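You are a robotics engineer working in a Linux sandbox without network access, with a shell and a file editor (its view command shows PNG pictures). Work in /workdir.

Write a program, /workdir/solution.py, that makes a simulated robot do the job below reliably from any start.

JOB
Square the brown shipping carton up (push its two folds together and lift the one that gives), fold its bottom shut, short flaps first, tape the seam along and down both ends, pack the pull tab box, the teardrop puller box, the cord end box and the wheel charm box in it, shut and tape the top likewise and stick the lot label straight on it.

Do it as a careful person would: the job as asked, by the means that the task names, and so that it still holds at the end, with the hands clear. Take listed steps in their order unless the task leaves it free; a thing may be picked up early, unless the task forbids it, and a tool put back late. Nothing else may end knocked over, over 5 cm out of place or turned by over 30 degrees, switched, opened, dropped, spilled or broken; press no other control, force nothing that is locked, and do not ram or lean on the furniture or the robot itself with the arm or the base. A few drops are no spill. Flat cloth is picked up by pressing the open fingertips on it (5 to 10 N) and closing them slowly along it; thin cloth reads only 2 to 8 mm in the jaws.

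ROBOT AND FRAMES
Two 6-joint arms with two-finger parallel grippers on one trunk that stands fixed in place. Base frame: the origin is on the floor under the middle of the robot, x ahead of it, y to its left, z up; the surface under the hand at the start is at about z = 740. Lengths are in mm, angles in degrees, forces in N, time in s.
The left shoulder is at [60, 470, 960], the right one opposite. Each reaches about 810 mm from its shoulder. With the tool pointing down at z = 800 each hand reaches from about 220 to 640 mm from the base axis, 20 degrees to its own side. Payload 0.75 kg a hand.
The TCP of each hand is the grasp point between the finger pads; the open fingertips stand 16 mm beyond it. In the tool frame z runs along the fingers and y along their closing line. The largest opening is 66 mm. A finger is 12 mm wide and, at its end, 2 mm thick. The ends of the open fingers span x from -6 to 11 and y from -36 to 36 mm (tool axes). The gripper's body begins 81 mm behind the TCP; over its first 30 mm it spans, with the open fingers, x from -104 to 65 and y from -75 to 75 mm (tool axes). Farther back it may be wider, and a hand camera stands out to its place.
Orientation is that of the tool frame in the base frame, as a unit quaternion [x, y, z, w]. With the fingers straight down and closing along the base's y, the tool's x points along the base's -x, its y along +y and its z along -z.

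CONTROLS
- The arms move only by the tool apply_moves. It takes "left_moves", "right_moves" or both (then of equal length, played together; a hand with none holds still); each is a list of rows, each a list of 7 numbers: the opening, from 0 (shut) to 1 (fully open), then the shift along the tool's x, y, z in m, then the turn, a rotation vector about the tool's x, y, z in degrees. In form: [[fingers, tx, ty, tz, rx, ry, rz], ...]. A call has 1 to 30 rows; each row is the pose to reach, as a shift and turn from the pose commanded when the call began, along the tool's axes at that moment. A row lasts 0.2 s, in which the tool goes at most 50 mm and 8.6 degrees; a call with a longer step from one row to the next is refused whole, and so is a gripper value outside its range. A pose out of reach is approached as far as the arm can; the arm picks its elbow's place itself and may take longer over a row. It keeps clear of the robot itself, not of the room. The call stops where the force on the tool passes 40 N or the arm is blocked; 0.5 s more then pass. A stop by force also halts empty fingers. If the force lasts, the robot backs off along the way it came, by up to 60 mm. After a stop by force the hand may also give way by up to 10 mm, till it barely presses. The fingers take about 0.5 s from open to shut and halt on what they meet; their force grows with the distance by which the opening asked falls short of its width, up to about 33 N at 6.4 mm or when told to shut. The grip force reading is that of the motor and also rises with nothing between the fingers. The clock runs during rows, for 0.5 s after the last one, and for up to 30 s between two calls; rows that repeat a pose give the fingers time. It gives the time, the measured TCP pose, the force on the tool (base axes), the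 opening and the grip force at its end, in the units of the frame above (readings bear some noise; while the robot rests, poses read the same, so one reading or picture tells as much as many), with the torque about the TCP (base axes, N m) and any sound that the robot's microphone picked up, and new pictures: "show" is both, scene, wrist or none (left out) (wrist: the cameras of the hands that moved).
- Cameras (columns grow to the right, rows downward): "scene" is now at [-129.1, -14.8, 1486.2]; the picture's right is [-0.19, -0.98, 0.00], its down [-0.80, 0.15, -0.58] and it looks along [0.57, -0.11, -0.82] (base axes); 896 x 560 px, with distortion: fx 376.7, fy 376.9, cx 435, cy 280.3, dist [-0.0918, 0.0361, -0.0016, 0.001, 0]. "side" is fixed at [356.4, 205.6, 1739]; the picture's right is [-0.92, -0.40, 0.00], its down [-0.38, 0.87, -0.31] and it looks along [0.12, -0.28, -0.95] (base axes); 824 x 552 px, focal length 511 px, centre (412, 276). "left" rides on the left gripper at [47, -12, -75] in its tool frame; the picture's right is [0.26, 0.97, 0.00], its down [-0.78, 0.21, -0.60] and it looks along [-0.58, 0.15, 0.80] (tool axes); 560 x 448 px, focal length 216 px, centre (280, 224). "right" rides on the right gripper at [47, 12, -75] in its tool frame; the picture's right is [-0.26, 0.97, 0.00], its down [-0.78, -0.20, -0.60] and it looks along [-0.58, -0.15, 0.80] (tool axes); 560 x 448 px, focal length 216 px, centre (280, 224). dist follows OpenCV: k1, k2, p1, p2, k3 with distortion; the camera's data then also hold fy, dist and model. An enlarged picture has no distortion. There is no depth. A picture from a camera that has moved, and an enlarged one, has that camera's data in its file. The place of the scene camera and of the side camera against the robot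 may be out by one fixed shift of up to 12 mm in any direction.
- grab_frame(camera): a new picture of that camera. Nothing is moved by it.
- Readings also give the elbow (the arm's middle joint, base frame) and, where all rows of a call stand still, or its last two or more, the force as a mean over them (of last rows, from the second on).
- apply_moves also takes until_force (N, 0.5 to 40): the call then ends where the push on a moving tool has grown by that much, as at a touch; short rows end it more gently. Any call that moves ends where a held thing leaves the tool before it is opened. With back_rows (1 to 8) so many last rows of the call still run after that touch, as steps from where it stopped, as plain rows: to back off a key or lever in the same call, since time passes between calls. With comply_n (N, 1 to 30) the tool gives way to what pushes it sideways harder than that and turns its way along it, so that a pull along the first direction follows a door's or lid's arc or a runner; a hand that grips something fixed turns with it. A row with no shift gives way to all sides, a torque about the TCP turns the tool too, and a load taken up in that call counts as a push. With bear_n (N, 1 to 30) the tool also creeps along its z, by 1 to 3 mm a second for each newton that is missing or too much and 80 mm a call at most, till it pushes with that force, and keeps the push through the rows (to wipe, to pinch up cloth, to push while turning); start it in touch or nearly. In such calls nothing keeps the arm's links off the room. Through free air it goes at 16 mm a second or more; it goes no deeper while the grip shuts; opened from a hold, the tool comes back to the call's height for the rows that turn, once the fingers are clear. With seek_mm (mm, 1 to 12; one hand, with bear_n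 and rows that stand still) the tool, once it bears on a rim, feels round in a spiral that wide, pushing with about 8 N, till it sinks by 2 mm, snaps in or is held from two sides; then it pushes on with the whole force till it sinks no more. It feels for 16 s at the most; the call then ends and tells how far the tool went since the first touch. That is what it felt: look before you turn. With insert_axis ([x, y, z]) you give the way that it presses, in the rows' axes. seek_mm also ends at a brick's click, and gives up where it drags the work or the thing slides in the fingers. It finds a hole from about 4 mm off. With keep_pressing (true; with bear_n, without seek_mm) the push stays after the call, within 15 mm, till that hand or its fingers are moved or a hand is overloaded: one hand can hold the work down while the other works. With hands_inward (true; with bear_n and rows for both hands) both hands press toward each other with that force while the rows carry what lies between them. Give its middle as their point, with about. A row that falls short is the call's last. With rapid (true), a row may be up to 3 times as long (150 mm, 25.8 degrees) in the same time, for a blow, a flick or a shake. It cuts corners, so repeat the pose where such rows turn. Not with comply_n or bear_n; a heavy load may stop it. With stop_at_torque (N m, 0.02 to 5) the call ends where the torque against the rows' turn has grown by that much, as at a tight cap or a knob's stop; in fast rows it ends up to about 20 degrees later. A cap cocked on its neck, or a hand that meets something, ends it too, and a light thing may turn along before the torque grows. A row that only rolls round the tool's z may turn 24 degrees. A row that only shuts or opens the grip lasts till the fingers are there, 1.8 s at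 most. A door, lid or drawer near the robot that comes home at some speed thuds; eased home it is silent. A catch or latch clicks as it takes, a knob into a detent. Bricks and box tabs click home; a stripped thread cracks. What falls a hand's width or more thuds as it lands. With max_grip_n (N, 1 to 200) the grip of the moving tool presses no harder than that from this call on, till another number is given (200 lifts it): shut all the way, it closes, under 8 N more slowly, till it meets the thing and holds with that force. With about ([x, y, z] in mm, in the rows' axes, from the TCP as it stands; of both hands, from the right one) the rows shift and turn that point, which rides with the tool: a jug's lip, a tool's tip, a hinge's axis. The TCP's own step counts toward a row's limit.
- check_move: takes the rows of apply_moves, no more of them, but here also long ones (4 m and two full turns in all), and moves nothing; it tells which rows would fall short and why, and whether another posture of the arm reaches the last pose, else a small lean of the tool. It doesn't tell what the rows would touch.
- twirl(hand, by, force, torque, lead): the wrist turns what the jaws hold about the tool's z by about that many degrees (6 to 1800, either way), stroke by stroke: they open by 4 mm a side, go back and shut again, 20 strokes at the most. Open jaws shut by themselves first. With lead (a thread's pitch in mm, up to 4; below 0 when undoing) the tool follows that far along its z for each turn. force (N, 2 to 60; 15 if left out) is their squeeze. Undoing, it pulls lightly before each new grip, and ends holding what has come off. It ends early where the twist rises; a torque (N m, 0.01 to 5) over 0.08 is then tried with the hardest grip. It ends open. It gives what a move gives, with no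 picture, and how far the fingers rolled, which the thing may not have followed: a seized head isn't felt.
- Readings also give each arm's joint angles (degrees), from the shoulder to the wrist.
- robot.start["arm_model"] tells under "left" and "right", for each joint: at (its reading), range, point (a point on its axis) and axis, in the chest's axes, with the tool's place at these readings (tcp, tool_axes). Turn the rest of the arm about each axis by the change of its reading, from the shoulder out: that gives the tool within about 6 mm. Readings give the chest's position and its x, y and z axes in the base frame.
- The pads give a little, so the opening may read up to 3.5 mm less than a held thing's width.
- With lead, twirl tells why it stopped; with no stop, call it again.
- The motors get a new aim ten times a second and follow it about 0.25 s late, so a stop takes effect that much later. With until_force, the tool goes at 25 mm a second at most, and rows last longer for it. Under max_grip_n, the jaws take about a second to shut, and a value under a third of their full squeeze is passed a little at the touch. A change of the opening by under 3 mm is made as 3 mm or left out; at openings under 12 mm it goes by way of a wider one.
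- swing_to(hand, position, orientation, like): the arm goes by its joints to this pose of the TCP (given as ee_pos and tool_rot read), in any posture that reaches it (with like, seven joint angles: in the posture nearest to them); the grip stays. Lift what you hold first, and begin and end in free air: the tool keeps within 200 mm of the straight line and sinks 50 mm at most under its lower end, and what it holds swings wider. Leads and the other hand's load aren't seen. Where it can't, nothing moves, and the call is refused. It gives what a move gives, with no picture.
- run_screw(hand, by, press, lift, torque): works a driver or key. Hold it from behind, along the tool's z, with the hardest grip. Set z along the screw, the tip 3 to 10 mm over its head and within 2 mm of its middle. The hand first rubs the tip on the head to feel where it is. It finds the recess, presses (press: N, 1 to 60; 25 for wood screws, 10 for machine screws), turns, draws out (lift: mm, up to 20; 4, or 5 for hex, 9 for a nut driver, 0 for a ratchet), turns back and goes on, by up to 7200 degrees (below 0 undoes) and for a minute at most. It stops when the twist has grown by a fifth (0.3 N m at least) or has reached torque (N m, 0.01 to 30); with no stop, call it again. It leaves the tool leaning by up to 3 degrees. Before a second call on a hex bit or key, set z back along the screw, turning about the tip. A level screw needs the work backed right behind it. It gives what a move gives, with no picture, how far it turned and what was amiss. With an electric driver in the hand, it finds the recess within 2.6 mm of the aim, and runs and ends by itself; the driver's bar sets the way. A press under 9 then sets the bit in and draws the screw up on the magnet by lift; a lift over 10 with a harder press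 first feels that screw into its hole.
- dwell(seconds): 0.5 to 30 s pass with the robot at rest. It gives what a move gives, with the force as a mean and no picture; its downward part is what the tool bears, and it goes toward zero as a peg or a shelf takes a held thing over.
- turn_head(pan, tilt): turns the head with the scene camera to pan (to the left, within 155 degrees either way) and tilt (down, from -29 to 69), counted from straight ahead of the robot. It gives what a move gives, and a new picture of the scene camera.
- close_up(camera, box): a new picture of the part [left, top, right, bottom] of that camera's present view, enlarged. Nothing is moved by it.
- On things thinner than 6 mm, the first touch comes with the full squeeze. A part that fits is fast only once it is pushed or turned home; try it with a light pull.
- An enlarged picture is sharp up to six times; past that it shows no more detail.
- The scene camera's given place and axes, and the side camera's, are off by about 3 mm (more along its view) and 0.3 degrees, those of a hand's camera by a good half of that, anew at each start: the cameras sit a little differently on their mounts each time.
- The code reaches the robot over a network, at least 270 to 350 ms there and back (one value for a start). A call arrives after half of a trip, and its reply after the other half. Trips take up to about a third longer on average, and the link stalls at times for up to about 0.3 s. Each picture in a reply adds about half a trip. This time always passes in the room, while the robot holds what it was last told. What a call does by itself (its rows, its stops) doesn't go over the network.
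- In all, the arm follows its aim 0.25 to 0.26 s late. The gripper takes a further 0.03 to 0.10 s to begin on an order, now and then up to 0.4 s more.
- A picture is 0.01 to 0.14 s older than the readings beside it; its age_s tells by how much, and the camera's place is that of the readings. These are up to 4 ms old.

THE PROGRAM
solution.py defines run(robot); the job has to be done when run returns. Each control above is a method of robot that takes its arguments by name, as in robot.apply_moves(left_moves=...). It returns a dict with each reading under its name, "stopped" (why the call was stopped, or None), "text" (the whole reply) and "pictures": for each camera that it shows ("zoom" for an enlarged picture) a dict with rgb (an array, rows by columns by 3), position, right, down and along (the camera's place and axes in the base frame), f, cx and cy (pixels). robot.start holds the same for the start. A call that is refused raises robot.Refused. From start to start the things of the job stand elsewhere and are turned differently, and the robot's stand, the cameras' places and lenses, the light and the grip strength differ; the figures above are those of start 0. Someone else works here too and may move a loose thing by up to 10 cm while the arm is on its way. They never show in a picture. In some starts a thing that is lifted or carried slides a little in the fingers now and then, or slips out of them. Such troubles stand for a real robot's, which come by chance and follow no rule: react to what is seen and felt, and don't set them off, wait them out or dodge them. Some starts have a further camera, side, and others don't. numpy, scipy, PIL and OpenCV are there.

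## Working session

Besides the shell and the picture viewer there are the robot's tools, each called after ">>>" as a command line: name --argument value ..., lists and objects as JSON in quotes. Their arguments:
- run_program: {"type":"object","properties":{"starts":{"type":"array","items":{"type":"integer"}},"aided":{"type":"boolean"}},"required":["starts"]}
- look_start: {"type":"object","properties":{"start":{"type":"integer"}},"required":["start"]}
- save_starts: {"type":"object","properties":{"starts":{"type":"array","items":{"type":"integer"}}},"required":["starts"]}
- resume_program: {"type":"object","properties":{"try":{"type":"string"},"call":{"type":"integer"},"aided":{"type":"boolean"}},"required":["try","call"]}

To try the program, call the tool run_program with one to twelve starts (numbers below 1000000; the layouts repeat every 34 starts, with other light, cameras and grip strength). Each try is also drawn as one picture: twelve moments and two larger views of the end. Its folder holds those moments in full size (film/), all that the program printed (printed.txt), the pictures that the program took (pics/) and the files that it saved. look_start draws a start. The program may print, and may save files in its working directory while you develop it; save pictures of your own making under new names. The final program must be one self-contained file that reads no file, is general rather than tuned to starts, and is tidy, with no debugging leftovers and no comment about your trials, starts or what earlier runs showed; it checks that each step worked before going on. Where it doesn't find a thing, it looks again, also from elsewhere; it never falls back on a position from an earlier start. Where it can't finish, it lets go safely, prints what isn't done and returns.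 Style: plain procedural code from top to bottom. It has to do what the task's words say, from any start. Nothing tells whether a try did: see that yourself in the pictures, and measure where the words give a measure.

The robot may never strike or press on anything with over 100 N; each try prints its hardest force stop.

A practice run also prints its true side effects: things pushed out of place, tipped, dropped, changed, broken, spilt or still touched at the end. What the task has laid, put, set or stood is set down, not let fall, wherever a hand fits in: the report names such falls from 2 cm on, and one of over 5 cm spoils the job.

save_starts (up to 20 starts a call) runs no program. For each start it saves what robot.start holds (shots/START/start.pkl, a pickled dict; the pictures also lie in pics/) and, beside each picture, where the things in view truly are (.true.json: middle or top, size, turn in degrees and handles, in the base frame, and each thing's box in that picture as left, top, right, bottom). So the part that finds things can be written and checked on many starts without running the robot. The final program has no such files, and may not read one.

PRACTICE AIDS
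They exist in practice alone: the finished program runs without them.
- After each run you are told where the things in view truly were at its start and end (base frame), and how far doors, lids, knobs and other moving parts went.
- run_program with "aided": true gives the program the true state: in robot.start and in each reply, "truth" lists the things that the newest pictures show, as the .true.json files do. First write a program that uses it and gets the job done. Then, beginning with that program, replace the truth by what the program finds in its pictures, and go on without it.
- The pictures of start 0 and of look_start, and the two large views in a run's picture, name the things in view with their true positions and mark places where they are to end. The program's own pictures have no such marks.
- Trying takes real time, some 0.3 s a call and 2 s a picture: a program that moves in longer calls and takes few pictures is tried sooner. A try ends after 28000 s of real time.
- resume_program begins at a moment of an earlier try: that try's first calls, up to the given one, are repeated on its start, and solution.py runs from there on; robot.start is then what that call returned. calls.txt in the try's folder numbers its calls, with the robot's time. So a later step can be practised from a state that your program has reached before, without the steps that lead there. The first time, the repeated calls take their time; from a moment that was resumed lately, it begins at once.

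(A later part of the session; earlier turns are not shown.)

```bash
cd /workdir; python3 - <<'E'
import json,pickle,pprint
import numpy as np
for s in range(34):
    T={}
    for c in ['scene','side','left','right']:
        try: d=json.load(open(f'shots/{s}/pics/000_{c}.true.json'))
        except: continue
        for t in d['things']: T[t['name']]=t
    st=pickle.load(open(f'shots/{s}/start.pkl','rb'))
    P=st['pictures']
    print(s, 'chest',st['chest position'],st['chest axes'][0], 'head',st['head pan, tilt'], list(P), P['scene']['rgb'].shape, P['scene']['f'], P['scene']['position'],P['left']['rgb'].shape, P['left']['f'])
    o=[]
    for n,t in T.items():
        if 'flap' in n: continue
        o.append(f"{n.replace('brown shipping carton','C')[:12]} {[int(x) for x in t.get('centre',t.get('top'))]} {t.get('yaw','')} {t.get('size','') if s<3 or 'inside' in n else ''}")
    print('    ','; '.join(o))
E
```

```text
0 chest [0.1, 0.0, 960.0] [1.0, 0.0004, 0.0] head [-10.8, 54.7] ['scene', 'right', 'left', 'side'] (560, 896, 3) 376.7 [-129.1  -14.8 1486.2] (448, 560, 3) 216.1
     pull tab box [416, 34, 757] -2.0 [90.0, 52.0, 34.0]; C inside [486, -168, 818] -94.0 [208.0, 138.0]; teardrop pul [402, 156, 757] -176.0 [90.0, 52.0, 34.0]; cord end box [527, 41, 757] -67.0 [90.0, 52.0, 34.0]; wheel charm  [536, 160, 757] 7.0 [90.0, 52.0, 34.0]; lot label [645, 87, 815] -95.0 [76.0, 114.0, 0.0]; C left wall [528, -136, 748]  ; C back wall [514, -320, 751]  ; label feeder [671, 85, 777] -95.0 [120.0, 118.0, 75.0]
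1 chest [0.1, 0.0, 960.1] [1.0, 0.0, 0.0] head [12.1, 40.4] ['scene', 'right', 'left', 'side'] (560, 896, 3) 387.8 [-115.2   19.7 1507.9] (448, 560, 3) 216.1
     C [424, -117, 742] -65.0 [220.0, 91.0, 4.0]; pull tab box [371, 111, 757] 29.0 [90.0, 52.0, 34.0]; C inside [388, -134, 818] -65.0 [208.0, 138.0]; teardrop pul [426, 251, 757] 34.0 [90.0, 52.0, 34.0]; cord end box [487, 95, 757] 179.0 [90.0, 52.0, 34.0]; wheel charm  [551, 195, 757] 112.0 [90.0, 52.0, 34.0]; lot label [654, 119, 815] -78.0 [76.0, 114.0, 0.0]; C left wall [409, -85, 748]  ; C back wall [488, -252, 751]  ; label feeder [679, 125, 777] -78.0 [120.0, 118.0, 75.0]
2 chest [-0.1, -0.0, 959.9] [1.0, 0.0, 0.0] head [-13.6, 57.4] ['scene', 'right', 'left', 'side'] (560, 896, 3) 410.9 [-133.2  -17.9 1482.5] (448, 560, 3) 216.1
     C [468, -109, 742] -87.0 [220.0, 91.0, 4.0]; pull tab box [315, 72, 757] -138.0 [90.0, 52.0, 34.0]; C inside [428, -111, 818] -87.0 [208.0, 138.0]; teardrop pul [348, 219, 757] 128.0 [90.0, 52.0, 34.0]; cord end box [469, 131, 757] 65.0 [90.0, 52.0, 34.0]; wheel charm  [507, 257, 757] 115.0 [90.0, 52.0, 34.0]; lot label [592, 98, 815] -74.0 [76.0, 114.0, 0.0]; label feeder [617, 105, 777] -74.0 [120.0, 118.0, 75.0]; C left wall [466, -73, 748]  ; C back wall [476, -258, 751]  
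3 chest [0.1, 0.2, 959.8] [1.0, 0.0004, 0.0] head [23.0, 50.7] ['scene', 'right', 'left', 'side'] (560, 896, 3) 380.4 [-129.7   32.8 1492. ] (448, 560, 3) 216.1
     C [470, -90, 742] -90.0 ; pull tab box [393, 129, 757] 162.0 ; C inside [430, -90, 818] -90.0 [208.0, 138.0]; teardrop pul [397, 244, 757] -89.0 ; cord end box [537, 119, 757] -111.0 ; wheel charm  [540, 250, 757] 169.0 ; lot label [654, 165, 815] -90.0 ; C left wall [470, -55, 748]  ; C back wall [470, -240, 751]  ; label feeder [680, 165, 777] -90.0 
4 chest [0.0, 0.1, 960.0] [1.0, 0.0, 0.0] head [-2.5, 52.0] ['scene', 'right', 'left', 'side'] (560, 896, 3) 425.9 [-124.5   -3.6 1490.1] (448, 560, 3) 216.1
     C [439, -120, 742] -91.0 ; pull tab box [327, 118, 757] 171.0 ; C inside [399, -120, 818] -91.0 [208.0, 138.0]; teardrop pul [356, 240, 757] 120.0 ; cord end box [472, 70, 757] 18.0 ; wheel charm  [484, 258, 757] -24.0 ; lot label [587, 166, 815] -90.0 ; label feeder [613, 167, 777] -90.0 ; C left wall [439, -85, 748]  ; C back wall [437, -270, 751]  
5 chest [0.0, 0.0, 960.1] [1.0, 0.0, 0.0] head [-16.5, 52.4] ['scene', 'right', 'left', 'side'] (560, 896, 3) 424.0 [-128.3  -23.2 1489.5] (448, 560, 3) 216.1
     C [339, -191, 742] -52.0 ; pull tab box [335, 48, 757] -3.0 ; C inside [307, -215, 818] -52.0 [208.0, 138.0]; teardrop pul [306, 149, 757] -74.0 ; cord end box [457, 86, 757] 179.0 ; wheel charm  [434, 183, 757] -87.0 ; lot label [554, 115, 815] -90.0 ; C left wall [317, -163, 748]  ; C back wall [430, -310, 751]  ; label feeder [580, 115, 777] -90.0 
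6 chest [-0.2, 0.0, 960.0] [1.0, 0.0, 0.0] head [-26.5, 67.5] ['scene', 'right', 'left', 'side'] (560, 896, 3) 407.6 [-151.5  -27.8 1470.3] (448, 560, 3) 216.1
     C [370, -240, 742] -90.0 ; pull tab box [265, -31, 757] 176.0 ; C inside [330, -240, 818] -90.0 [208.0, 138.0]; teardrop pul [265, 91, 757] -38.0 ; cord end box [458, -63, 757] 121.0 ; wheel charm  [423, 71, 757] -21.0 ; lot label [554, 15, 815] -90.0 ; C left wall [370, -205, 748]  ; C back wall [370, -390, 751]  ; label feeder [580, 15, 777] -90.0 
7 chest [-0.2, 0.1, 960.0] [1.0, 0.0004, 0.0] head [6.8, 45.7] ['scene', 'right', 'left', 'side'] (560, 896, 3) 476.6 [-118.4   10.4 1499.5] (448, 560, 3) 216.1
     C [398, -152, 742] -88.0 ; pull tab box [299, 46, 757] 104.0 ; C inside [359, -154, 818] -88.0 [208.0, 138.0]; teardrop pul [347, 200, 757] 77.0 ; cord end box [428, 30, 757] 150.0 ; wheel charm  [456, 200, 757] 15.0 ; lot label [575, 96, 815] -77.0 ; C left wall [397, -117, 748]  ; label feeder [601, 102, 777] -77.0 ; C back wall [404, -302, 751]  
8 chest [-0.1, 0.1, 960.0] [1.0, 0.0, 0.0] head [-22.6, 46.3] ['scene', 'right', 'left', 'side'] (560, 896, 3) 424.6 [-125.3  -34.1 1498.6] (448, 560, 3) 216.1
     C [405, -196, 742] -58.0 ; pull tab box [333, 5, 757] -171.0 ; C inside [371, -217, 818] -58.0 [208.0, 138.0]; teardrop pul [308, 161, 757] -13.0 ; cord end box [475, 34, 757] 89.0 ; wheel charm  [480, 148, 757] 38.0 ; lot label [604, 70, 815] -87.0 ; C left wall [386, -167, 748]  ; C back wall [484, -324, 751]  ; label feeder [630, 71, 777] -87.0 
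9 chest [0.0, -0.0, 960.0] [1.0, 0.0004, 0.0] head [-2.0, 45.8] ['scene', 'right', 'left', 'side'] (560, 896, 3) 433.9 [-118.    -3.1 1499.3] (448, 560, 3) 216.1
     C [414, -77, 742] -72.0 ; pull tab box [322, 144, 757] -37.0 ; C inside [376, -90, 818] -72.0 [208.0, 138.0]; teardrop pul [300, 264, 757] -175.0 ; cord end box [518, 163, 757] 101.0 ; wheel charm  [463, 288, 757] 156.0 ; lot label [604, 215, 815] -90.0 ; C left wall [403, -44, 748]  ; C back wall [461, -220, 751]  ; label feeder [630, 215, 777] -90.0 
10 chest [-0.0, -0.0, 960.0] [1.0, 0.0, 0.0] head [-20.2, 49.1] ['scene', 'right', 'left', 'side'] (560, 896, 3) 375.2 [-126.7  -29.6 1494.2] (448, 560, 3) 216.1
     pull tab box [407, 34, 757] -114.0 ; C inside [484, -184, 818] -85.0 [208.0, 138.0]; teardrop pul [388, 191, 757] 48.0 ; cord end box [549, 47, 757] -13.0 ; wheel charm  [547, 143, 757] 179.0 ; lot label [654, 115, 815] -90.0 ; C left wall [521, -145, 748]  ; C back wall [537, -330, 751]  
11 chest [0.0, -0.1, 960.0] [1.0, 0.0, 0.0] head [-17.5, 58.8] ['scene', 'right', 'left', 'side'] (560, 896, 3) 496.9 [-136.3  -22.3 1480.7] (448, 560, 3) 216.1
     pull tab box [371, 36, 757] 45.0 ; C inside [476, -147, 818] -97.0 [208.0, 138.0]; teardrop pul [345, 174, 757] 10.0 ; cord end box [490, 25, 757] 3.0 ; wheel charm  [503, 170, 757] 22.0 ; lot label [638, 75, 815] -81.0 ; C left wall [520, -117, 748]  ; C back wall [497, -301, 751]  ; label feeder [663, 79, 777] -81.0 
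12 chest [0.2, -0.0, 960.0] [1.0, 0.0, 0.0] head [-0.5, 43.8] ['scene', 'right', 'left', 'side'] (560, 896, 3) 497.0 [-1.1610e+02 -8.0000e-01  1.5024e+03] (448, 560, 3) 216.1
     pull tab box [364, 106, 757] 28.0 ; C inside [450, -115, 818] -116.0 [208.0, 138.0]; teardrop pul [399, 221, 757] -42.0 ; cord end box [513, 79, 757] 103.0 ; wheel charm  [497, 215, 757] 95.0 ; lot label [645, 171, 815] -101.0 ; C back wall [420, -267, 751]  ; C left wall [501, -101, 748]  
13 chest [0.3, -0.0, 960.0] [1.0, 0.0, 0.0] head [18.2, 54.3] ['scene', 'right', 'left', 'side'] (560, 896, 3) 482.9 [-131.2   24.9 1486.7] (448, 560, 3) 216.1
     C [470, -90, 742] -90.0 ; pull tab box [385, 95, 757] -46.0 ; C inside [430, -90, 818] -90.0 [208.0, 138.0]; teardrop pul [341, 233, 757] 49.0 ; cord end box [520, 128, 757] 124.0 ; wheel charm  [510, 220, 757] 2.0 ; lot label [654, 165, 815] -90.0 ; C left wall [470, -55, 748]  ; C back wall [470, -240, 751]  
14 chest [-0.0, 0.0, 960.1] [1.0, 0.0, 0.0] head [-11.2, 51.6] ['scene', 'right', 'left', 'side'] (560, 896, 3) 380.5 [-125.7  -16.1 1490.5] (448, 560, 3) 216.1
     C [470, -140, 742] -90.0 ; pull tab box [385, 60, 757] 3.0 ; C inside [430, -140, 818] -90.0 [208.0, 138.0]; teardrop pul [352, 154, 757] 46.0 ; cord end box [494, 36, 757] -54.0 ; wheel charm  [534, 161, 757] 47.0 ; lot label [654, 115, 815] -90.0 ; C left wall [470, -105, 748]  ; C back wall [470, -290, 751]  ; label feeder [680, 115, 777] -90.0 
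15 chest [0.0, 0.1, 959.9] [1.0, 0.0, 0.0] head [-6.6, 55.5] ['scene', 'right', 'left', 'side'] (560, 896, 3) 483.5 [-129.1   -9.  1485.1] (448, 560, 3) 216.1
     C [509, -138, 742] -89.0 ; pull tab box [480, 93, 757] 41.0 ; C inside [469, -139, 818] -89.0 [208.0, 138.0]; teardrop pul [401, 250, 757] 9.0 ; cord end box [600, 81, 757] 79.0 ; wheel charm  [598, 253, 757] -102.0 ; lot label [704, 158, 815] -89.0 ; C left wall [508, -103, 748]  ; label feeder [730, 158, 777] -89.0 ; C back wall [512, -288, 751]  
16 chest [0.2, 0.1, 960.2] [1.0, 0.0, 0.0] head [-16.0, 57.1] ['scene', 'right', 'left', 'side'] (560, 896, 3) 500.3 [-133.6  -21.  1482.9] (448, 560, 3) 216.1
     C [470, -140, 742] -90.0 ; pull tab box [372, 25, 757] 162.0 ; C inside [430, -140, 818] -90.0 [208.0, 138.0]; teardrop pul [332, 159, 757] 81.0 ; cord end box [510, 60, 757] -2.0 ; wheel charm  [492, 174, 757] 81.0 ; lot label [654, 115, 815] -90.0 ; C left wall [470, -105, 748]  ; C back wall [470, -290, 751]  ; label feeder [680, 115, 777] -90.0 
17 chest [-0.0, 0.1, 959.9] [1.0, 0.0, 0.0] head [0.8, 48.0] ['scene', 'right', 'left', 'side'] (560, 896, 3) 409.1 [-1.201e+02  1.200e+00  1.496e+03] (448, 560, 3) 216.1
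     pull tab box [339, 91, 757] 100.0 ; C inside [326, -115, 818] -75.0 [208.0, 138.0]; teardrop pul [372, 254, 757] 49.0 ; cord end box [478, 93, 757] 54.0 ; wheel charm  [492, 211, 757] -86.0 ; lot label [598, 157, 815] -79.0 ; C left wall [356, -71, 748]  ; label feeder [624, 162, 777] -79.0 ; C back wall [403, -250, 751]  
18 chest [-0.1, -0.0, 960.0] [1.0, 0.0004, 0.0] head [7.2, 53.0] ['scene', 'right', 'left', 'side'] (560, 896, 3) 508.5 [-126.3   10.2 1488.5] (448, 560, 3) 216.1
     C [427, -208, 742] -84.0 ; pull tab box [321, -7, 757] -153.0 ; C inside [388, -212, 818] -84.0 [208.0, 138.0]; teardrop pul [328, 124, 757] -145.0 ; cord end box [439, 43, 757] -83.0 ; wheel charm  [476, 146, 757] 169.0 ; lot label [596, 21, 815] -82.0 ; label feeder [622, 25, 777] -82.0 ; C left wall [423, -173, 748]  ; C back wall [443, -357, 751]  
19 chest [-0.2, 0.0, 960.0] [1.0, 0.0004, 0.0] head [-6.1, 50.6] ['scene', 'right', 'left', 'side'] (560, 896, 3) 470.1 [-123.5   -8.9 1492. ] (448, 560, 3) 216.1
     pull tab box [327, 38, 757] 39.0 ; C inside [423, -199, 818] -106.0 [208.0, 138.0]; teardrop pul [334, 141, 757] 162.0 ; cord end box [499, 40, 757] 68.0 ; wheel charm  [468, 157, 757] -35.0 ; lot label [601, 37, 815] -90.0 ; C left wall [471, -176, 748]  ; C back wall [421, -354, 751]  ; label feeder [627, 37, 777] -90.0 
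20 chest [-0.0, -0.0, 960.0] [1.0, 0.0, 0.0] head [-10.0, 44.8] ['scene', 'right', 'left', 'side'] (560, 896, 3) 476.4 [-118.3  -15.6 1500.9] (448, 560, 3) 216.1
     C [449, -268, 742] -70.0 ; pull tab box [326, -18, 757] 177.0 ; C inside [412, -282, 818] -70.0 [208.0, 138.0]; teardrop pul [314, 89, 757] -65.0 ; cord end box [507, 2, 757] 108.0 ; wheel charm  [453, 132, 757] -36.0 ; lot label [598, 69, 815] -90.0 ; C left wall [437, -235, 748]  ; C back wall [501, -408, 751]  
21 chest [0.0, -0.1, 960.1] [1.0, 0.0, 0.0] head [-7.8, 45.4] ['scene', 'right', 'left', 'side'] (560, 896, 3) 450.0 [-118.4  -12.1 1500. ] (448, 560, 3) 216.1
     C [433, -234, 742] -118.0 ; pull tab box [312, -8, 757] -109.0 ; C inside [398, -215, 818] -118.0 [208.0, 138.0]; teardrop pul [315, 148, 757] -82.0 ; cord end box [478, -8, 757] 48.0 ; wheel charm  [491, 132, 757] -58.0 ; lot label [605, 58, 815] -108.0 ; C left wall [449, -203, 748]  ; C back wall [362, -366, 751]  ; label feeder [630, 50, 777] -108.0 
22 chest [-0.1, 0.1, 959.9] [1.0, 0.0, 0.0] head [4.8, 53.1] ['scene', 'right', 'left', 'side'] (560, 896, 3) 409.9 [-126.     6.8 1488.4] (448, 560, 3) 216.1
     C [429, -127, 742] -73.0 ; pull tab box [373, 64, 757] -39.0 ; C inside [391, -138, 818] -73.0 [208.0, 138.0]; teardrop pul [369, 189, 757] 152.0 ; cord end box [531, 53, 757] -1.0 ; wheel charm  [492, 165, 757] 21.0 ; lot label [647, 98, 815] -91.0 ; C left wall [419, -93, 748]  ; C back wall [472, -270, 751]  ; label feeder [673, 97, 777] -91.0 
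23 chest [0.1, 0.0, 960.1] [1.0, 0.0, 0.0] head [3.2, 44.9] ['scene', 'right', 'left', 'side'] (560, 896, 3) 497.5 [-117.3    5.1 1500.6] (448, 560, 3) 216.1
     C [384, -215, 742] -90.0 ; pull tab box [326, 35, 757] -44.0 ; C inside [344, -214, 818] -90.0 [208.0, 138.0]; teardrop pul [316, 152, 757] -64.0 ; cord end box [498, -9, 757] 121.0 ; wheel charm  [489, 157, 757] 130.0 ; lot label [604, 65, 815] -90.0 ; C left wall [384, -180, 748]  ; C back wall [383, -365, 751]  ; label feeder [630, 65, 777] -90.0 
24 chest [0.0, -0.1, 960.0] [1.0, 0.0, 0.0] head [-2.8, 44.0] ['scene', 'right', 'left', 'side'] (560, 896, 3) 423.5 [-116.3   -4.5 1502.2] (448, 560, 3) 216.1
     pull tab box [345, 125, 757] -6.0 ; C inside [441, -62, 818] -113.0 [208.0, 138.0]; teardrop pul [347, 278, 757] 17.0 ; cord end box [485, 189, 757] 7.0 ; wheel charm  [472, 304, 757] -127.0 ; lot label [600, 175, 815] -98.0 ; C back wall [420, -216, 751]  ; C left wall [491, -45, 748]  ; label feeder [626, 171, 777] -98.0 
25 chest [0.0, -0.1, 959.9] [1.0, 0.0004, 0.0] head [-15.6, 49.3] ['scene', 'right', 'left', 'side'] (560, 896, 3) 443.5 [-124.7  -23.  1493.9] (448, 560, 3) 216.1
     C [409, -194, 742] -82.0 ; pull tab box [324, -6, 757] 154.0 ; C inside [370, -199, 818] -82.0 [208.0, 138.0]; teardrop pul [313, 160, 757] -163.0 ; cord end box [468, 26, 757] -25.0 ; wheel charm  [461, 145, 757] 61.0 ; lot label [603, 80, 815] -96.0 ; C left wall [404, -159, 748]  ; C back wall [429, -342, 751]  ; label feeder [629, 77, 777] -96.0 
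26 chest [-0.1, 0.2, 959.9] [1.0, 0.0, 0.0] head [-19.4, 58.0] ['scene', 'right', 'left', 'side'] (560, 896, 3) 365.3 [-136.   -25.  1481.8] (448, 560, 3) 216.1
     C [470, -140, 742] -90.0 ; pull tab box [414, 38, 757] 84.0 ; C inside [430, -140, 818] -90.0 [208.0, 138.0]; teardrop pul [350, 158, 757] 150.0 ; cord end box [527, 57, 757] -22.0 ; wheel charm  [518, 153, 757] 1.0 ; lot label [654, 115, 815] -90.0 ; C left wall [470, -105, 748]  ; C back wall [470, -290, 751]  ; label feeder [680, 115, 777] -90.0 
27 chest [-0.1, -0.0, 959.8] [1.0, 0.0, 0.0] head [3.1, 52.5] ['scene', 'right', 'left', 'side'] (560, 896, 3) 460.7 [-125.2    4.4 1489.3] (448, 560, 3) 216.1
     C [413, -130, 742] -95.0 ; pull tab box [299, 132, 757] -64.0 ; C inside [373, -127, 818] -95.0 [208.0, 138.0]; teardrop pul [299, 277, 757] -96.0 ; cord end box [458, 186, 757] 2.0 ; wheel charm  [462, 280, 757] -137.0 ; lot label [594, 174, 815] -93.0 ; C left wall [416, -95, 748]  ; label feeder [620, 172, 777] -93.0 ; C back wall [401, -280, 751]  
28 chest [-0.1, -0.0, 959.9] [1.0, 0.0, 0.0] head [-6.5, 50.7] ['scene', 'right', 'left', 'side'] (560, 896, 3) 421.8 [-123.5   -9.5 1492. ] (448, 560, 3) 216.1
     C [471, -109, 742] -63.0 ; pull tab box [404, 72, 757] 35.0 ; C inside [435, -128, 818] -63.0 [208.0, 138.0]; teardrop pul [372, 194, 757] 41.0 ; cord end box [528, 76, 757] -180.0 ; wheel charm  [521, 168, 757] 6.0 ; lot label [640, 75, 815] -107.0 ; C left wall [454, -78, 748]  ; C back wall [539, -242, 751]  ; label feeder [664, 68, 777] -107.0 
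29 chest [0.0, 0.1, 959.8] [1.0, 0.0, 0.0] head [17.1, 46.0] ['scene', 'right', 'left', 'side'] (560, 896, 3) 500.4 [-122.1   26.1 1499. ] (448, 560, 3) 216.1
     pull tab box [355, 142, 757] -127.0 ; C inside [474, -34, 818] -92.0 [208.0, 138.0]; teardrop pul [342, 263, 757] 54.0 ; cord end box [557, 146, 757] -133.0 ; wheel charm  [495, 263, 757] 129.0 ; lot label [654, 215, 815] -90.0 ; C left wall [515, 0, 748]  ; C back wall [509, -185, 751]  ; label feeder [680, 215, 777] -90.0 
30 chest [-0.0, -0.0, 959.9] [1.0, 0.0, 0.0] head [-8.8, 48.7] ['scene', 'right', 'left', 'side'] (560, 896, 3) 474.7 [-121.9  -13.2 1494.9] (448, 560, 3) 216.1
     C [435, -147, 742] -108.0 ; pull tab box [347, 94, 757] -113.0 ; C inside [397, -134, 818] -108.0 [208.0, 138.0]; teardrop pul [312, 238, 757] 115.0 ; cord end box [504, 85, 757] -108.0 ; wheel charm  [469, 199, 757] -174.0 ; lot label [599, 164, 815] -85.0 ; C left wall [446, -113, 748]  ; label feeder [625, 167, 777] -85.0 ; C back wall [389, -289, 751]  
31 chest [-0.1, 0.2, 959.9] [1.0, 0.0, 0.0] head [-12.5, 58.8] ['scene', 'right', 'left', 'side'] (560, 896, 3) 442.4 [-134.5  -16.1 1480.7] (448, 560, 3) 216.1
     C [412, -223, 742] -83.0 ; pull tab box [300, -25, 757] -100.0 ; C inside [373, -228, 818] -83.0 [208.0, 138.0]; teardrop pul [358, 130, 757] -71.0 ; cord end box [484, 3, 757] 174.0 ; wheel charm  [478, 149, 757] 11.0 ; lot label [604, 65, 815] -90.0 ; C left wall [408, -188, 748]  ; label feeder [630, 65, 777] -90.0 ; C back wall [431, -372, 751]  
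32 chest [0.2, -0.0, 960.1] [1.0, 0.0004, 0.0] head [9.4, 53.6] ['scene', 'right', 'left', 'side'] (560, 896, 3) 390.3 [-127.4   13.1 1487.7] (448, 560, 3) 216.1
     C [436, -245, 742] -68.0 ; pull tab box [361, -2, 757] -96.0 ; C inside [399, -259, 818] -68.0 [208.0, 138.0]; teardrop pul [321, 102, 757] 6.0 ; cord end box [487, 15, 757] 165.0 ; wheel charm  [456, 158, 757] -148.0 ; lot label [592, 46, 815] -84.0 ; C left wall [423, -212, 748]  ; C back wall [491, -384, 751]  ; label feeder [618, 49, 777] -84.0 
33 chest [-0.1, 0.0, 960.0] [1.0, 0.0, 0.0] head [-18.5, 47.5] ['scene', 'right', 'left', 'side'] (560, 896, 3) 431.2 [-124.1  -27.6 1496.6] (448, 560, 3) 216.1
     pull tab box [356, 87, 757] 104.0 ; C inside [458, -188, 818] -94.0 [208.0, 138.0]; teardrop pul [341, 199, 757] 162.0 ; cord end box [495, 25, 757] -69.0 ; wheel charm  [509, 210, 757] 111.0 ; lot label [622, 102, 815] -94.0 ; C left wall [500, -156, 748]  ; C back wall [488, -341, 751]  ; label feeder [648, 100, 777] -94.0 
```

```bash
cd /workdir; mkdir -p v; python3 - <<'E'
from PIL import Image
for cam in ['side','scene']:
  for k in range(3):
    ims=[Image.open(f'shots/{s}/pics/000_{cam}.png') for s in range(k*12,min(34,k*12+12))]
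    W,H=640,400
    M=Image.new('RGB',(W*3,H*4))
    for i,im in enumerate(ims): M.paste(im.resize((W,H)),((i%3)*W,(i//3)*H))
    M.save(f'v/m_{cam}{k}.png')
E
```

```text
(no output)
```

View /workdir/v/m_side0.png

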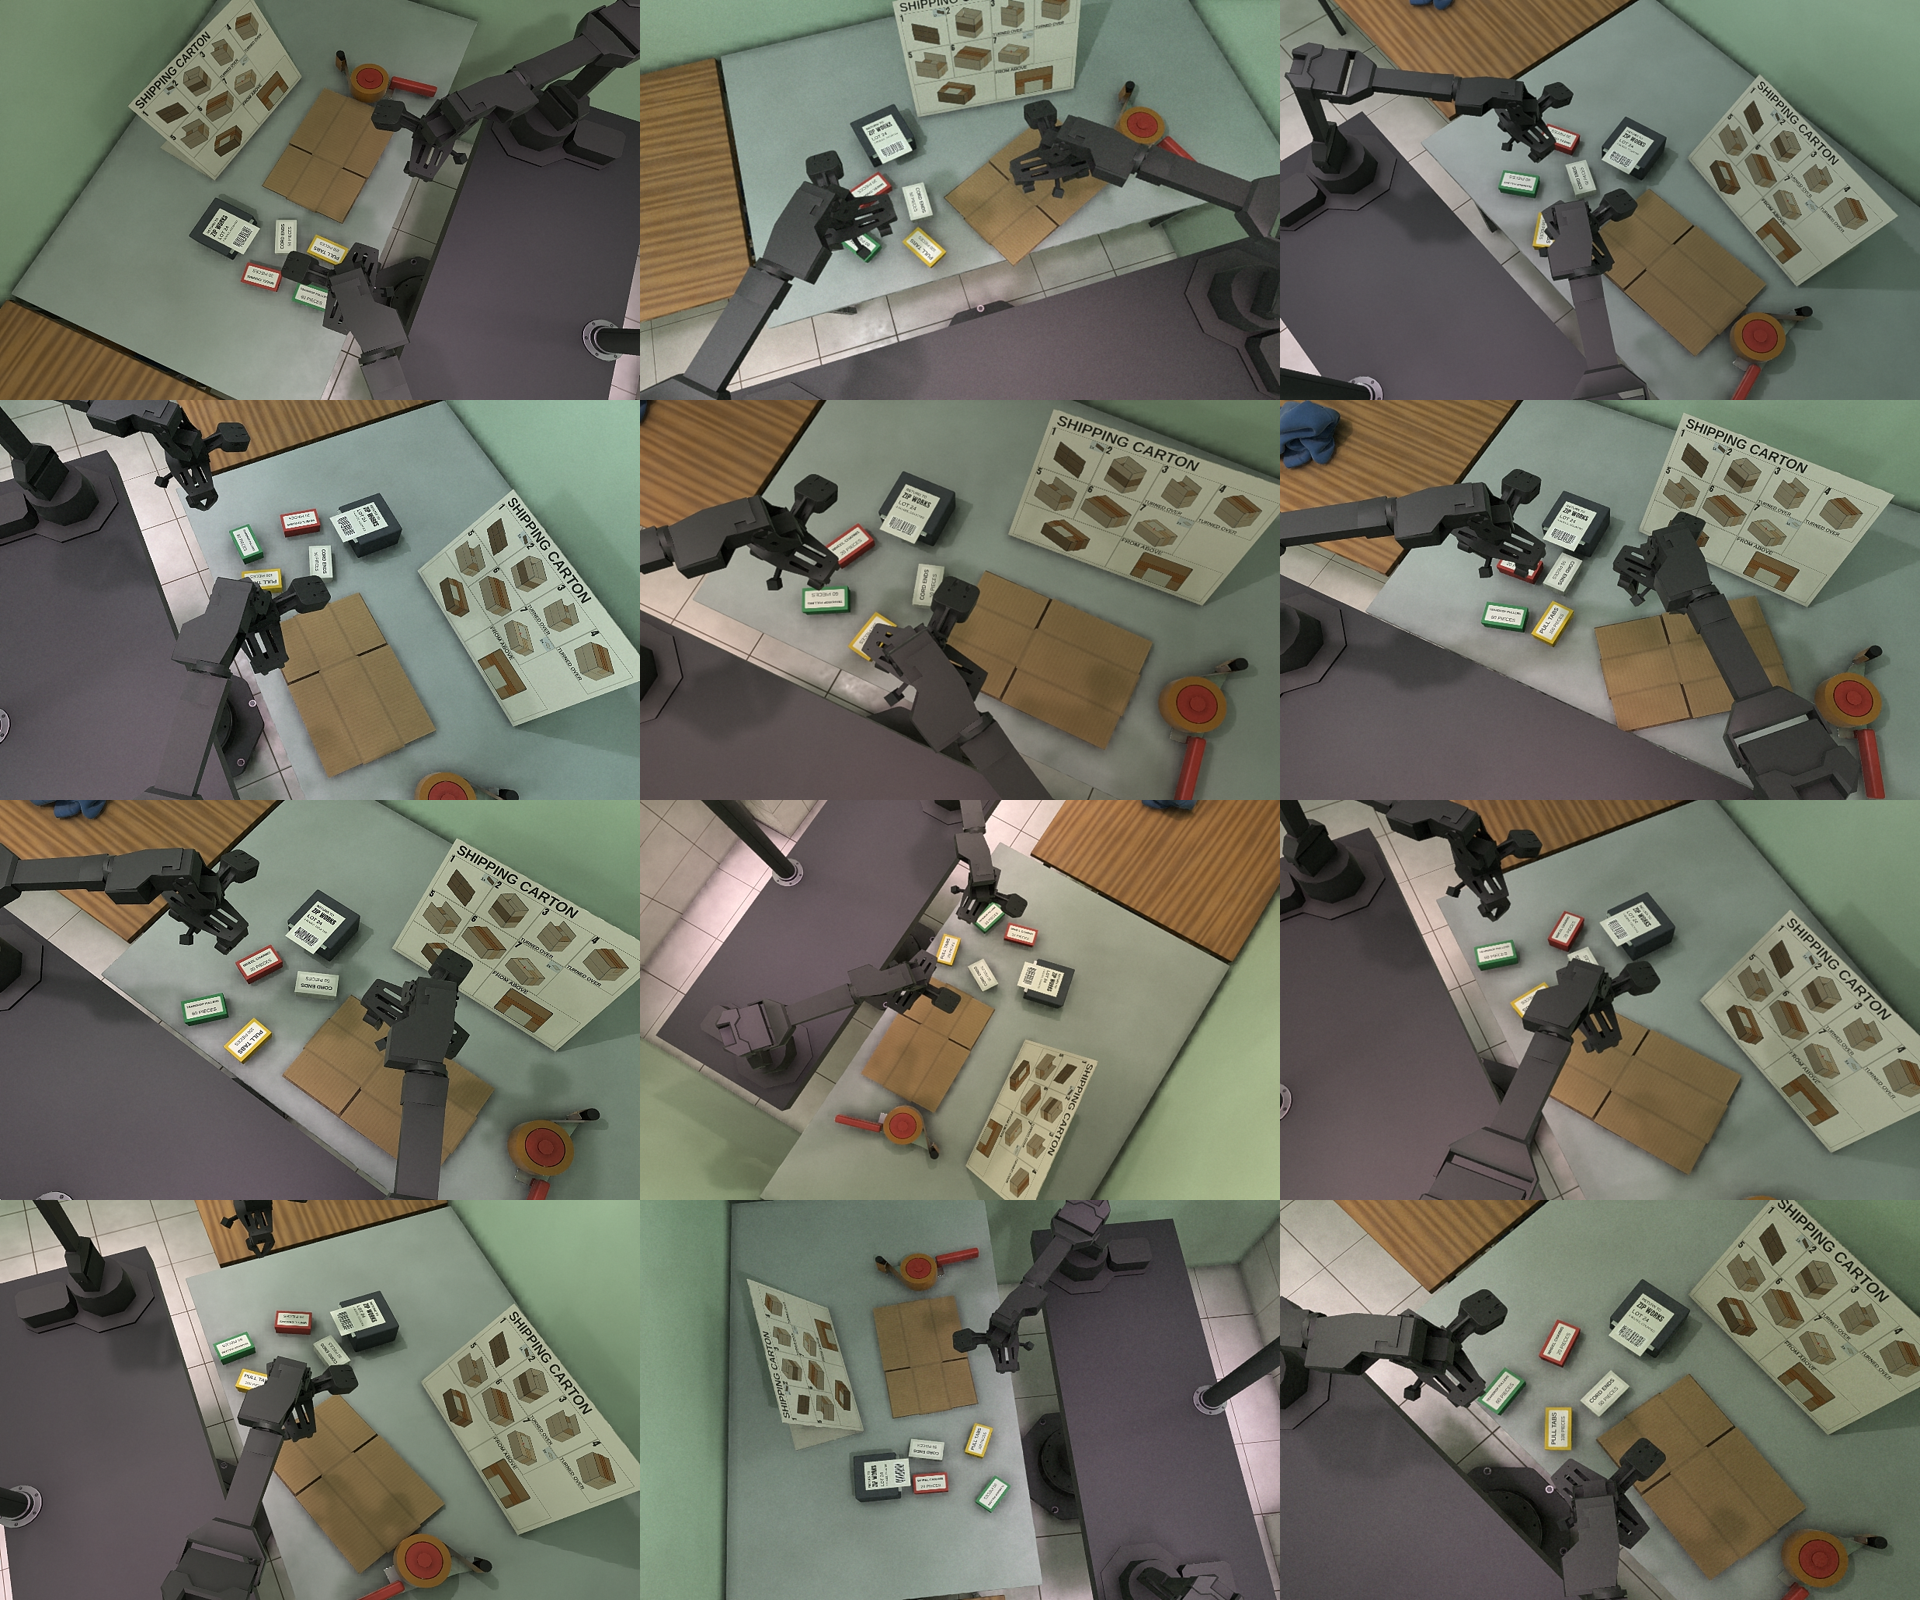

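View /workdir/v/m_scene1.png

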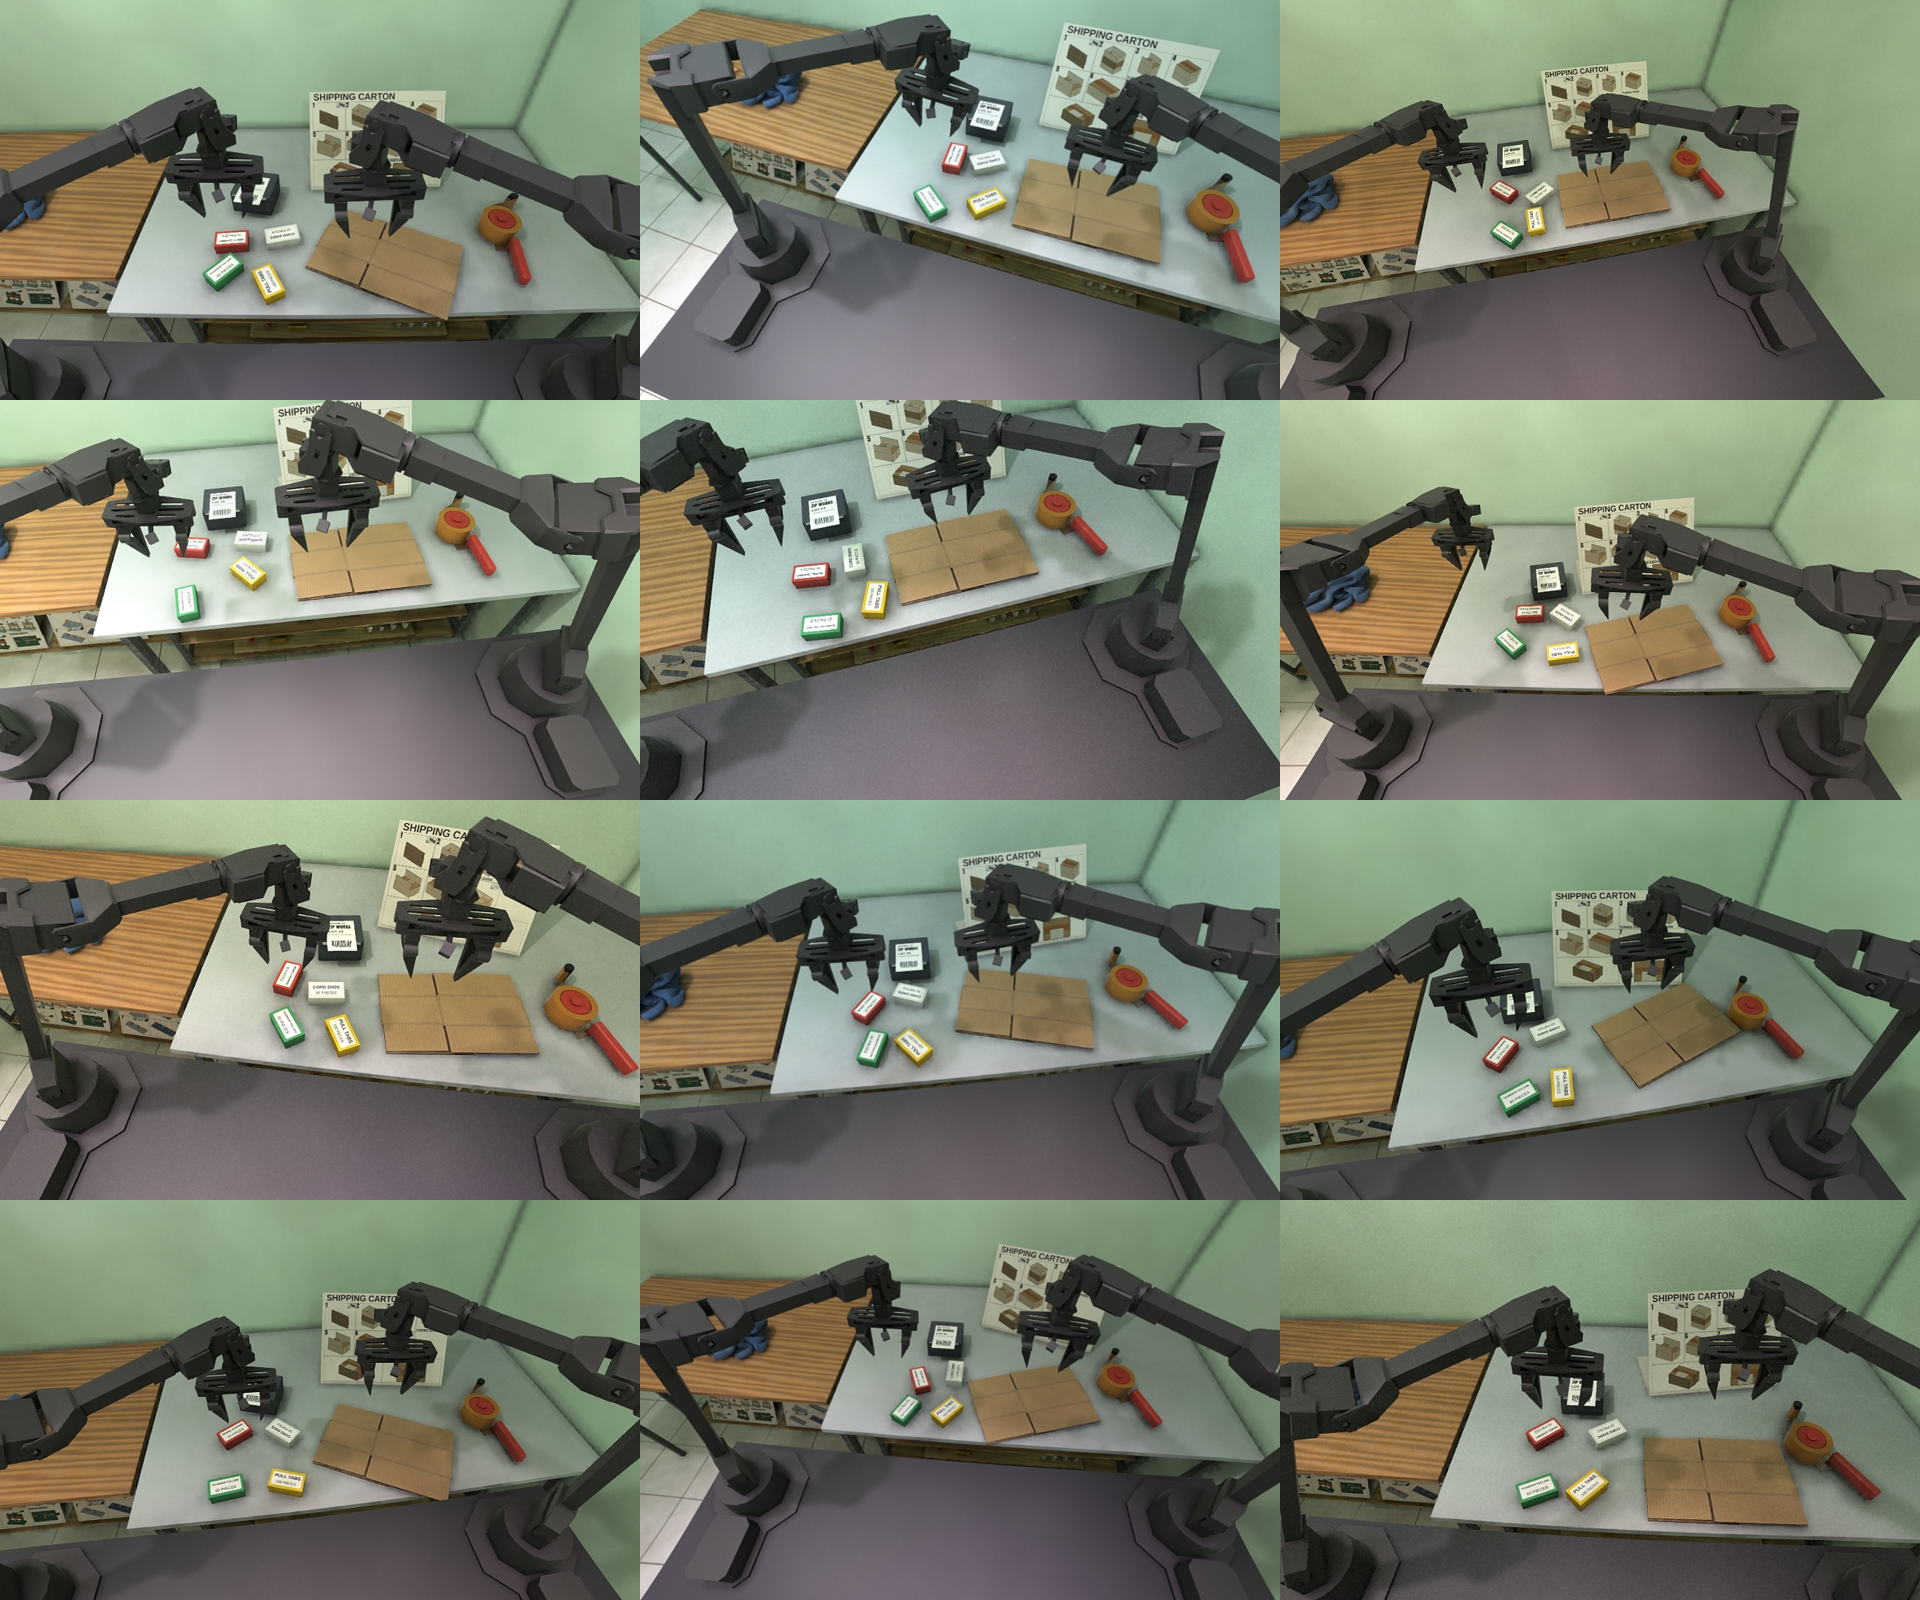

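```bash
cd /workdir; cat > solution.py <<'E'
import numpy as np, json
from PIL import Image
def run(robot):
    print(json.dumps(robot.start.get('truth'),default=str))
    def cu(cam,box,name):
        r=robot.close_up(camera=cam,box=box)
        p=r['pictures']['zoom']
        print(name,p['rgb'].shape,p['f'],p['cx'],p['cy'],r['time'])
        Image.fromarray(p['rgb']).save(name+'.png')
    cu('side',[500,0,824,280],'poster')
    cu('side',[500,0,680,140],'poster1')
    cu('side',[650,40,824,200],'poster2')
    cu('side',[500,120,700,280],'poster3')
    cu('side',[640,330,824,552],'gun')
    cu('side',[380,220,680,500],'carton')
    cu('side',[290,80,440,220],'feeder')
    r=robot.turn_head(pan=-35,tilt=50)
    print(r['text'])
E
```

```text
(no output)
```

>>> run_program --starts '[4]' --aided true

```text
start 4: the program crashed; ended at 1 s after 1 calls; force stops 0; side effects: none; picture: runs/003_start4/film.png
truly, at the start (base frame, mm): brown shipping carton middle [439.0, -120.0, 742.0], turned -91.0 degrees; pull tab box middle [327.0, 118.0, 757.0], turned 171.0 degrees; brown shipping carton inside top [399.0, -120.0, 818.0], turned -91.0 degrees; teardrop puller box middle [356.0, 240.0, 757.0], turned 120.0 degrees; cord end box middle [472.0, 70.0, 757.0], turned 18.0 degrees; wheel charm box middle [484.0, 258.0, 757.0], turned -24.0 degrees; lot label middle [587.0, 166.0, 815.0], turned -90.0 degrees; brown shipping carton left bottom flap middle [359.0, -84.0, 748.0], turned to 0.0 degrees (shut 90.0, open 0.0); brown shipping carton front bottom flap middle [355.0, -119.0, 742.0], turned to 0.0 degrees (shut 90.0, open 0.0); label feeder middle [613.0, 167.0, 777.0], turned -90.0 degrees; brown shipping carton left wall middle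 [439.0, -85.0, 748.0], turned to 2.0 degrees (shut 90.0, open 0.0); brown shipping carton back bottom flap middle [354.0, -269.0, 751.0], turned to 0.0 degrees (shut 90.0, open 0.0); brown shipping carton left top flap middle [519.0, -86.0, 748.0], turned to 0.0 degrees (shut 90.0, open 0.0); brown shipping carton front top flap middle [523.0, -121.0, 742.0], turned to 0.0 degrees (shut 90.0, open 0.0); brown shipping carton back wall middle [437.0, -270.0, 751.0], turned to 178.0 degrees (shut 90.0, open 0.0)
truly, at the end (base frame, mm): brown shipping carton middle [439.0, -120.0, 742.0], turned -91.0 degrees; pull tab box middle [327.0, 118.0, 757.0], turned 171.0 degrees; brown shipping carton inside top [399.0, -120.0, 818.0], turned -91.0 degrees; teardrop puller box middle [356.0, 240.0, 757.0], turned 120.0 degrees; cord end box middle [472.0, 70.0, 757.0], turned 18.0 degrees; wheel charm box middle [484.0, 258.0, 757.0], turned -24.0 degrees; lot label middle [587.0, 166.0, 815.0], turned -90.0 degrees; brown shipping carton left bottom flap middle [359.0, -84.0, 748.0], turned to 0.0 degrees (shut 90.0, open 0.0); brown shipping carton front bottom flap middle [355.0, -119.0, 742.0], turned to 0.0 degrees (shut 90.0, open 0.0); label feeder middle [613.0, 167.0, 777.0], turned -90.0 degrees; brown shipping carton left wall middle [439.0, -85.0, 748.0], turned to 2.0 degrees (shut 90.0, open 0.0); brown shipping carton back bottom flap middle [354.0, -269.0, 751.0], turned to 0.0 degrees (shut 90.0, open 0.0); brown shipping carton left top flap middle [519.0, -86.0, 748.0], turned to 0.0 degrees (shut 90.0, open 0.0); brown shipping carton front top flap middle [523.0, -121.0, 742.0], turned to 0.0 degrees (shut 90.0, open 0.0); brown shipping carton back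 wall middle [437.0, -270.0, 751.0], turned to 178.0 degrees (shut 90.0, open 0.0)
truly, parts that move: brown shipping carton left bottom flap turns from 90 (shut) to 0 (open) degrees: 0 at the start, 0 to 0 on the way, 0 at the end; brown shipping carton front bottom flap turns from 90 (shut) to 0 (open) degrees: 0 at the start, 0 to 0 on the way, 0 at the end; brown shipping carton left wall turns from 90 (shut) to 0 (open) degrees: 2 at the start, 2 to 2 on the way, 2 at the end; brown shipping carton back bottom flap turns from 90 (shut) to 0 (open) degrees: 0 at the start, 0 to 0 on the way, 0 at the end; brown shipping carton left top flap turns from 90 (shut) to 0 (open) degrees: 0 at the start, 0 to 0 on the way, 0 at the end; brown shipping carton front top flap turns from 90 (shut) to 0 (open) degrees: 0 at the start, 0 to 0 on the way, 0 at the end; brown shipping carton back wall turns from 90 (shut) to 0 (open) degrees: 178 at the start, 178 to 178 on the way, 178 at the end
], "size": [90.0, 52.0, 34.0], "yaw": -24.0, "tilt": 0, "foot_top_z": [740.0, 774.0]}, {"name": "lot label", "centre": [587.0, 166.0, 815.0], "size": [76.0, 114.0, 0.0], "yaw": -90.0, "tilt": 0, "foot_top_z": [814.0, 816.0]}, {"name": "brown shipping carton left bottom flap", "centre": [359.0, -84.0, 748.0], "handles": [[329.0, -108.0, 749.0]], "moves": "turns", "axis": [-0.01, -1.0, 0.03], "pivot": [397.0, -85.0, 748.0], "now": 0.0, "shut_open": [90.0, 0.0]}, {"name": "brown shipping carton front bottom flap", "centre": [355.0, -119.0, 742.0], "handles": [[325.0, -84.0, 742.0]], "moves": "turns", "axis": [0.01, 1.0, 0.0], "pivot": [393.0, -120.0, 742.0], "now": 0.0, "shut_open": [90.0, 0.0]}, {"name": "label feeder", "centre": [613.0, 167.0, 777.0], "size": [120.0, 118.0, 75.0], "yaw":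 -90.0, "tilt": 0, "foot_top_z": [740.0, 815.0]}, {"name": "brown shipping carton left wall", "centre": [439.0, -85.0, 748.0], "moves": "turns", "axis": [-1.0, 0.01, 0.0], "pivot": [438.0, -160.0, 749.0], "now": 2.0, "shut_open": [90.0, 0.0]}, {"name": "brown shipping carton back bottom flap", "centre": [354.0, -269.0, 751.0], "handles": [[323.0, -305.0, 751.0]], "moves": "turns", "axis": [-0.01, -1.0, 0.0], "pivot": [392.0, -270.0, 751.0], "now": 0.0, "shut_open": [90.0, 0.0]}, {"name": "brown shipping carton left top flap", "centre": [519.0, -86.0, 748.0], "handles": [[549.0, -86.0, 748.0]], "moves": "turns", "axis": [0.01, 1.0, -0.03], "pivot": [481.0, -85.0, 748.0], "now": 0.0, "shut_open": [90.0, 0.0]}, {"name": "brown shipping carton front top flap", "centre": [523.0, -121.0, 742.0], "handles": [[552.0, -121.0, 742.0]], "moves": "turns", "axis": [-0.01, -1.0, 0.0], "pivot": [484.0, -121.0, 742.0], "now": 0.0, "shut_open": [90.0, 0.0]}, {"name": "brown shipping carton back wall", "centre": [437.0, -270.0, 751.0], "moves": "turns", "axis": [-1.0, 0.01, 0.0], "pivot": [436.0, -380.0, 749.0], "now": 178.0, "shut_open": [90.0, 0.0]}]
Traceback (most recent call last):
  File "solution.py", line 10, in run
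    cu('side',[500,0,824,280],'poster')
    ~~^^^^^^^^^^^^^^^^^^^^^^^^^^^^^^^^^
  File "solution.py", line 8, in cu
    print(name,p['rgb'].shape,p['f'],p['cx'],p['cy'],r['time'])
                                                     ~^^^^^^^^
KeyError: 'time'
```

```bash
cd /workdir; ls -R runs/003_start4 | head -40; cat > solution.py <<'E'
import numpy as np, json
from PIL import Image
def run(robot):
    def cu(cam,box,name):
        r=robot.close_up(camera=cam,box=box)
        p=r['pictures']['zoom']
        print(name,p['rgb'].shape,p['f'],p['cx'],p['cy'],list(r))
        Image.fromarray(p['rgb']).save(name+'.png')
    cu('side',[500,0,824,280],'poster')
    cu('side',[500,0,680,140],'poster1')
    cu('side',[650,40,824,200],'poster2')
    cu('side',[500,120,700,280],'poster3')
    cu('side',[640,330,824,552],'gun')
    cu('side',[380,220,680,500],'carton')
    cu('side',[290,80,440,220],'feeder')
    r=robot.turn_head(pan=-35,tilt=50)
    print(r['text'])
E
```

```text
runs/003_start4:
calls.txt
film
film.png
pics
printed.txt
solution.py

runs/003_start4/film:
00_0s.png
01_0s.png
02_0s.png
03_0s.png
04_0s.png
05_0s.png
06_1s.png
07_1s.png
08_1s.png
09_1s.png
10_1s.png
11_1s.png

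runs/003_start4/pics:
000_left.json
000_left.png
000_right.json
000_right.png
000_scene.json
000_scene.png
000_side.json
000_side.png
001_zoom.json
001_zoom.png
```

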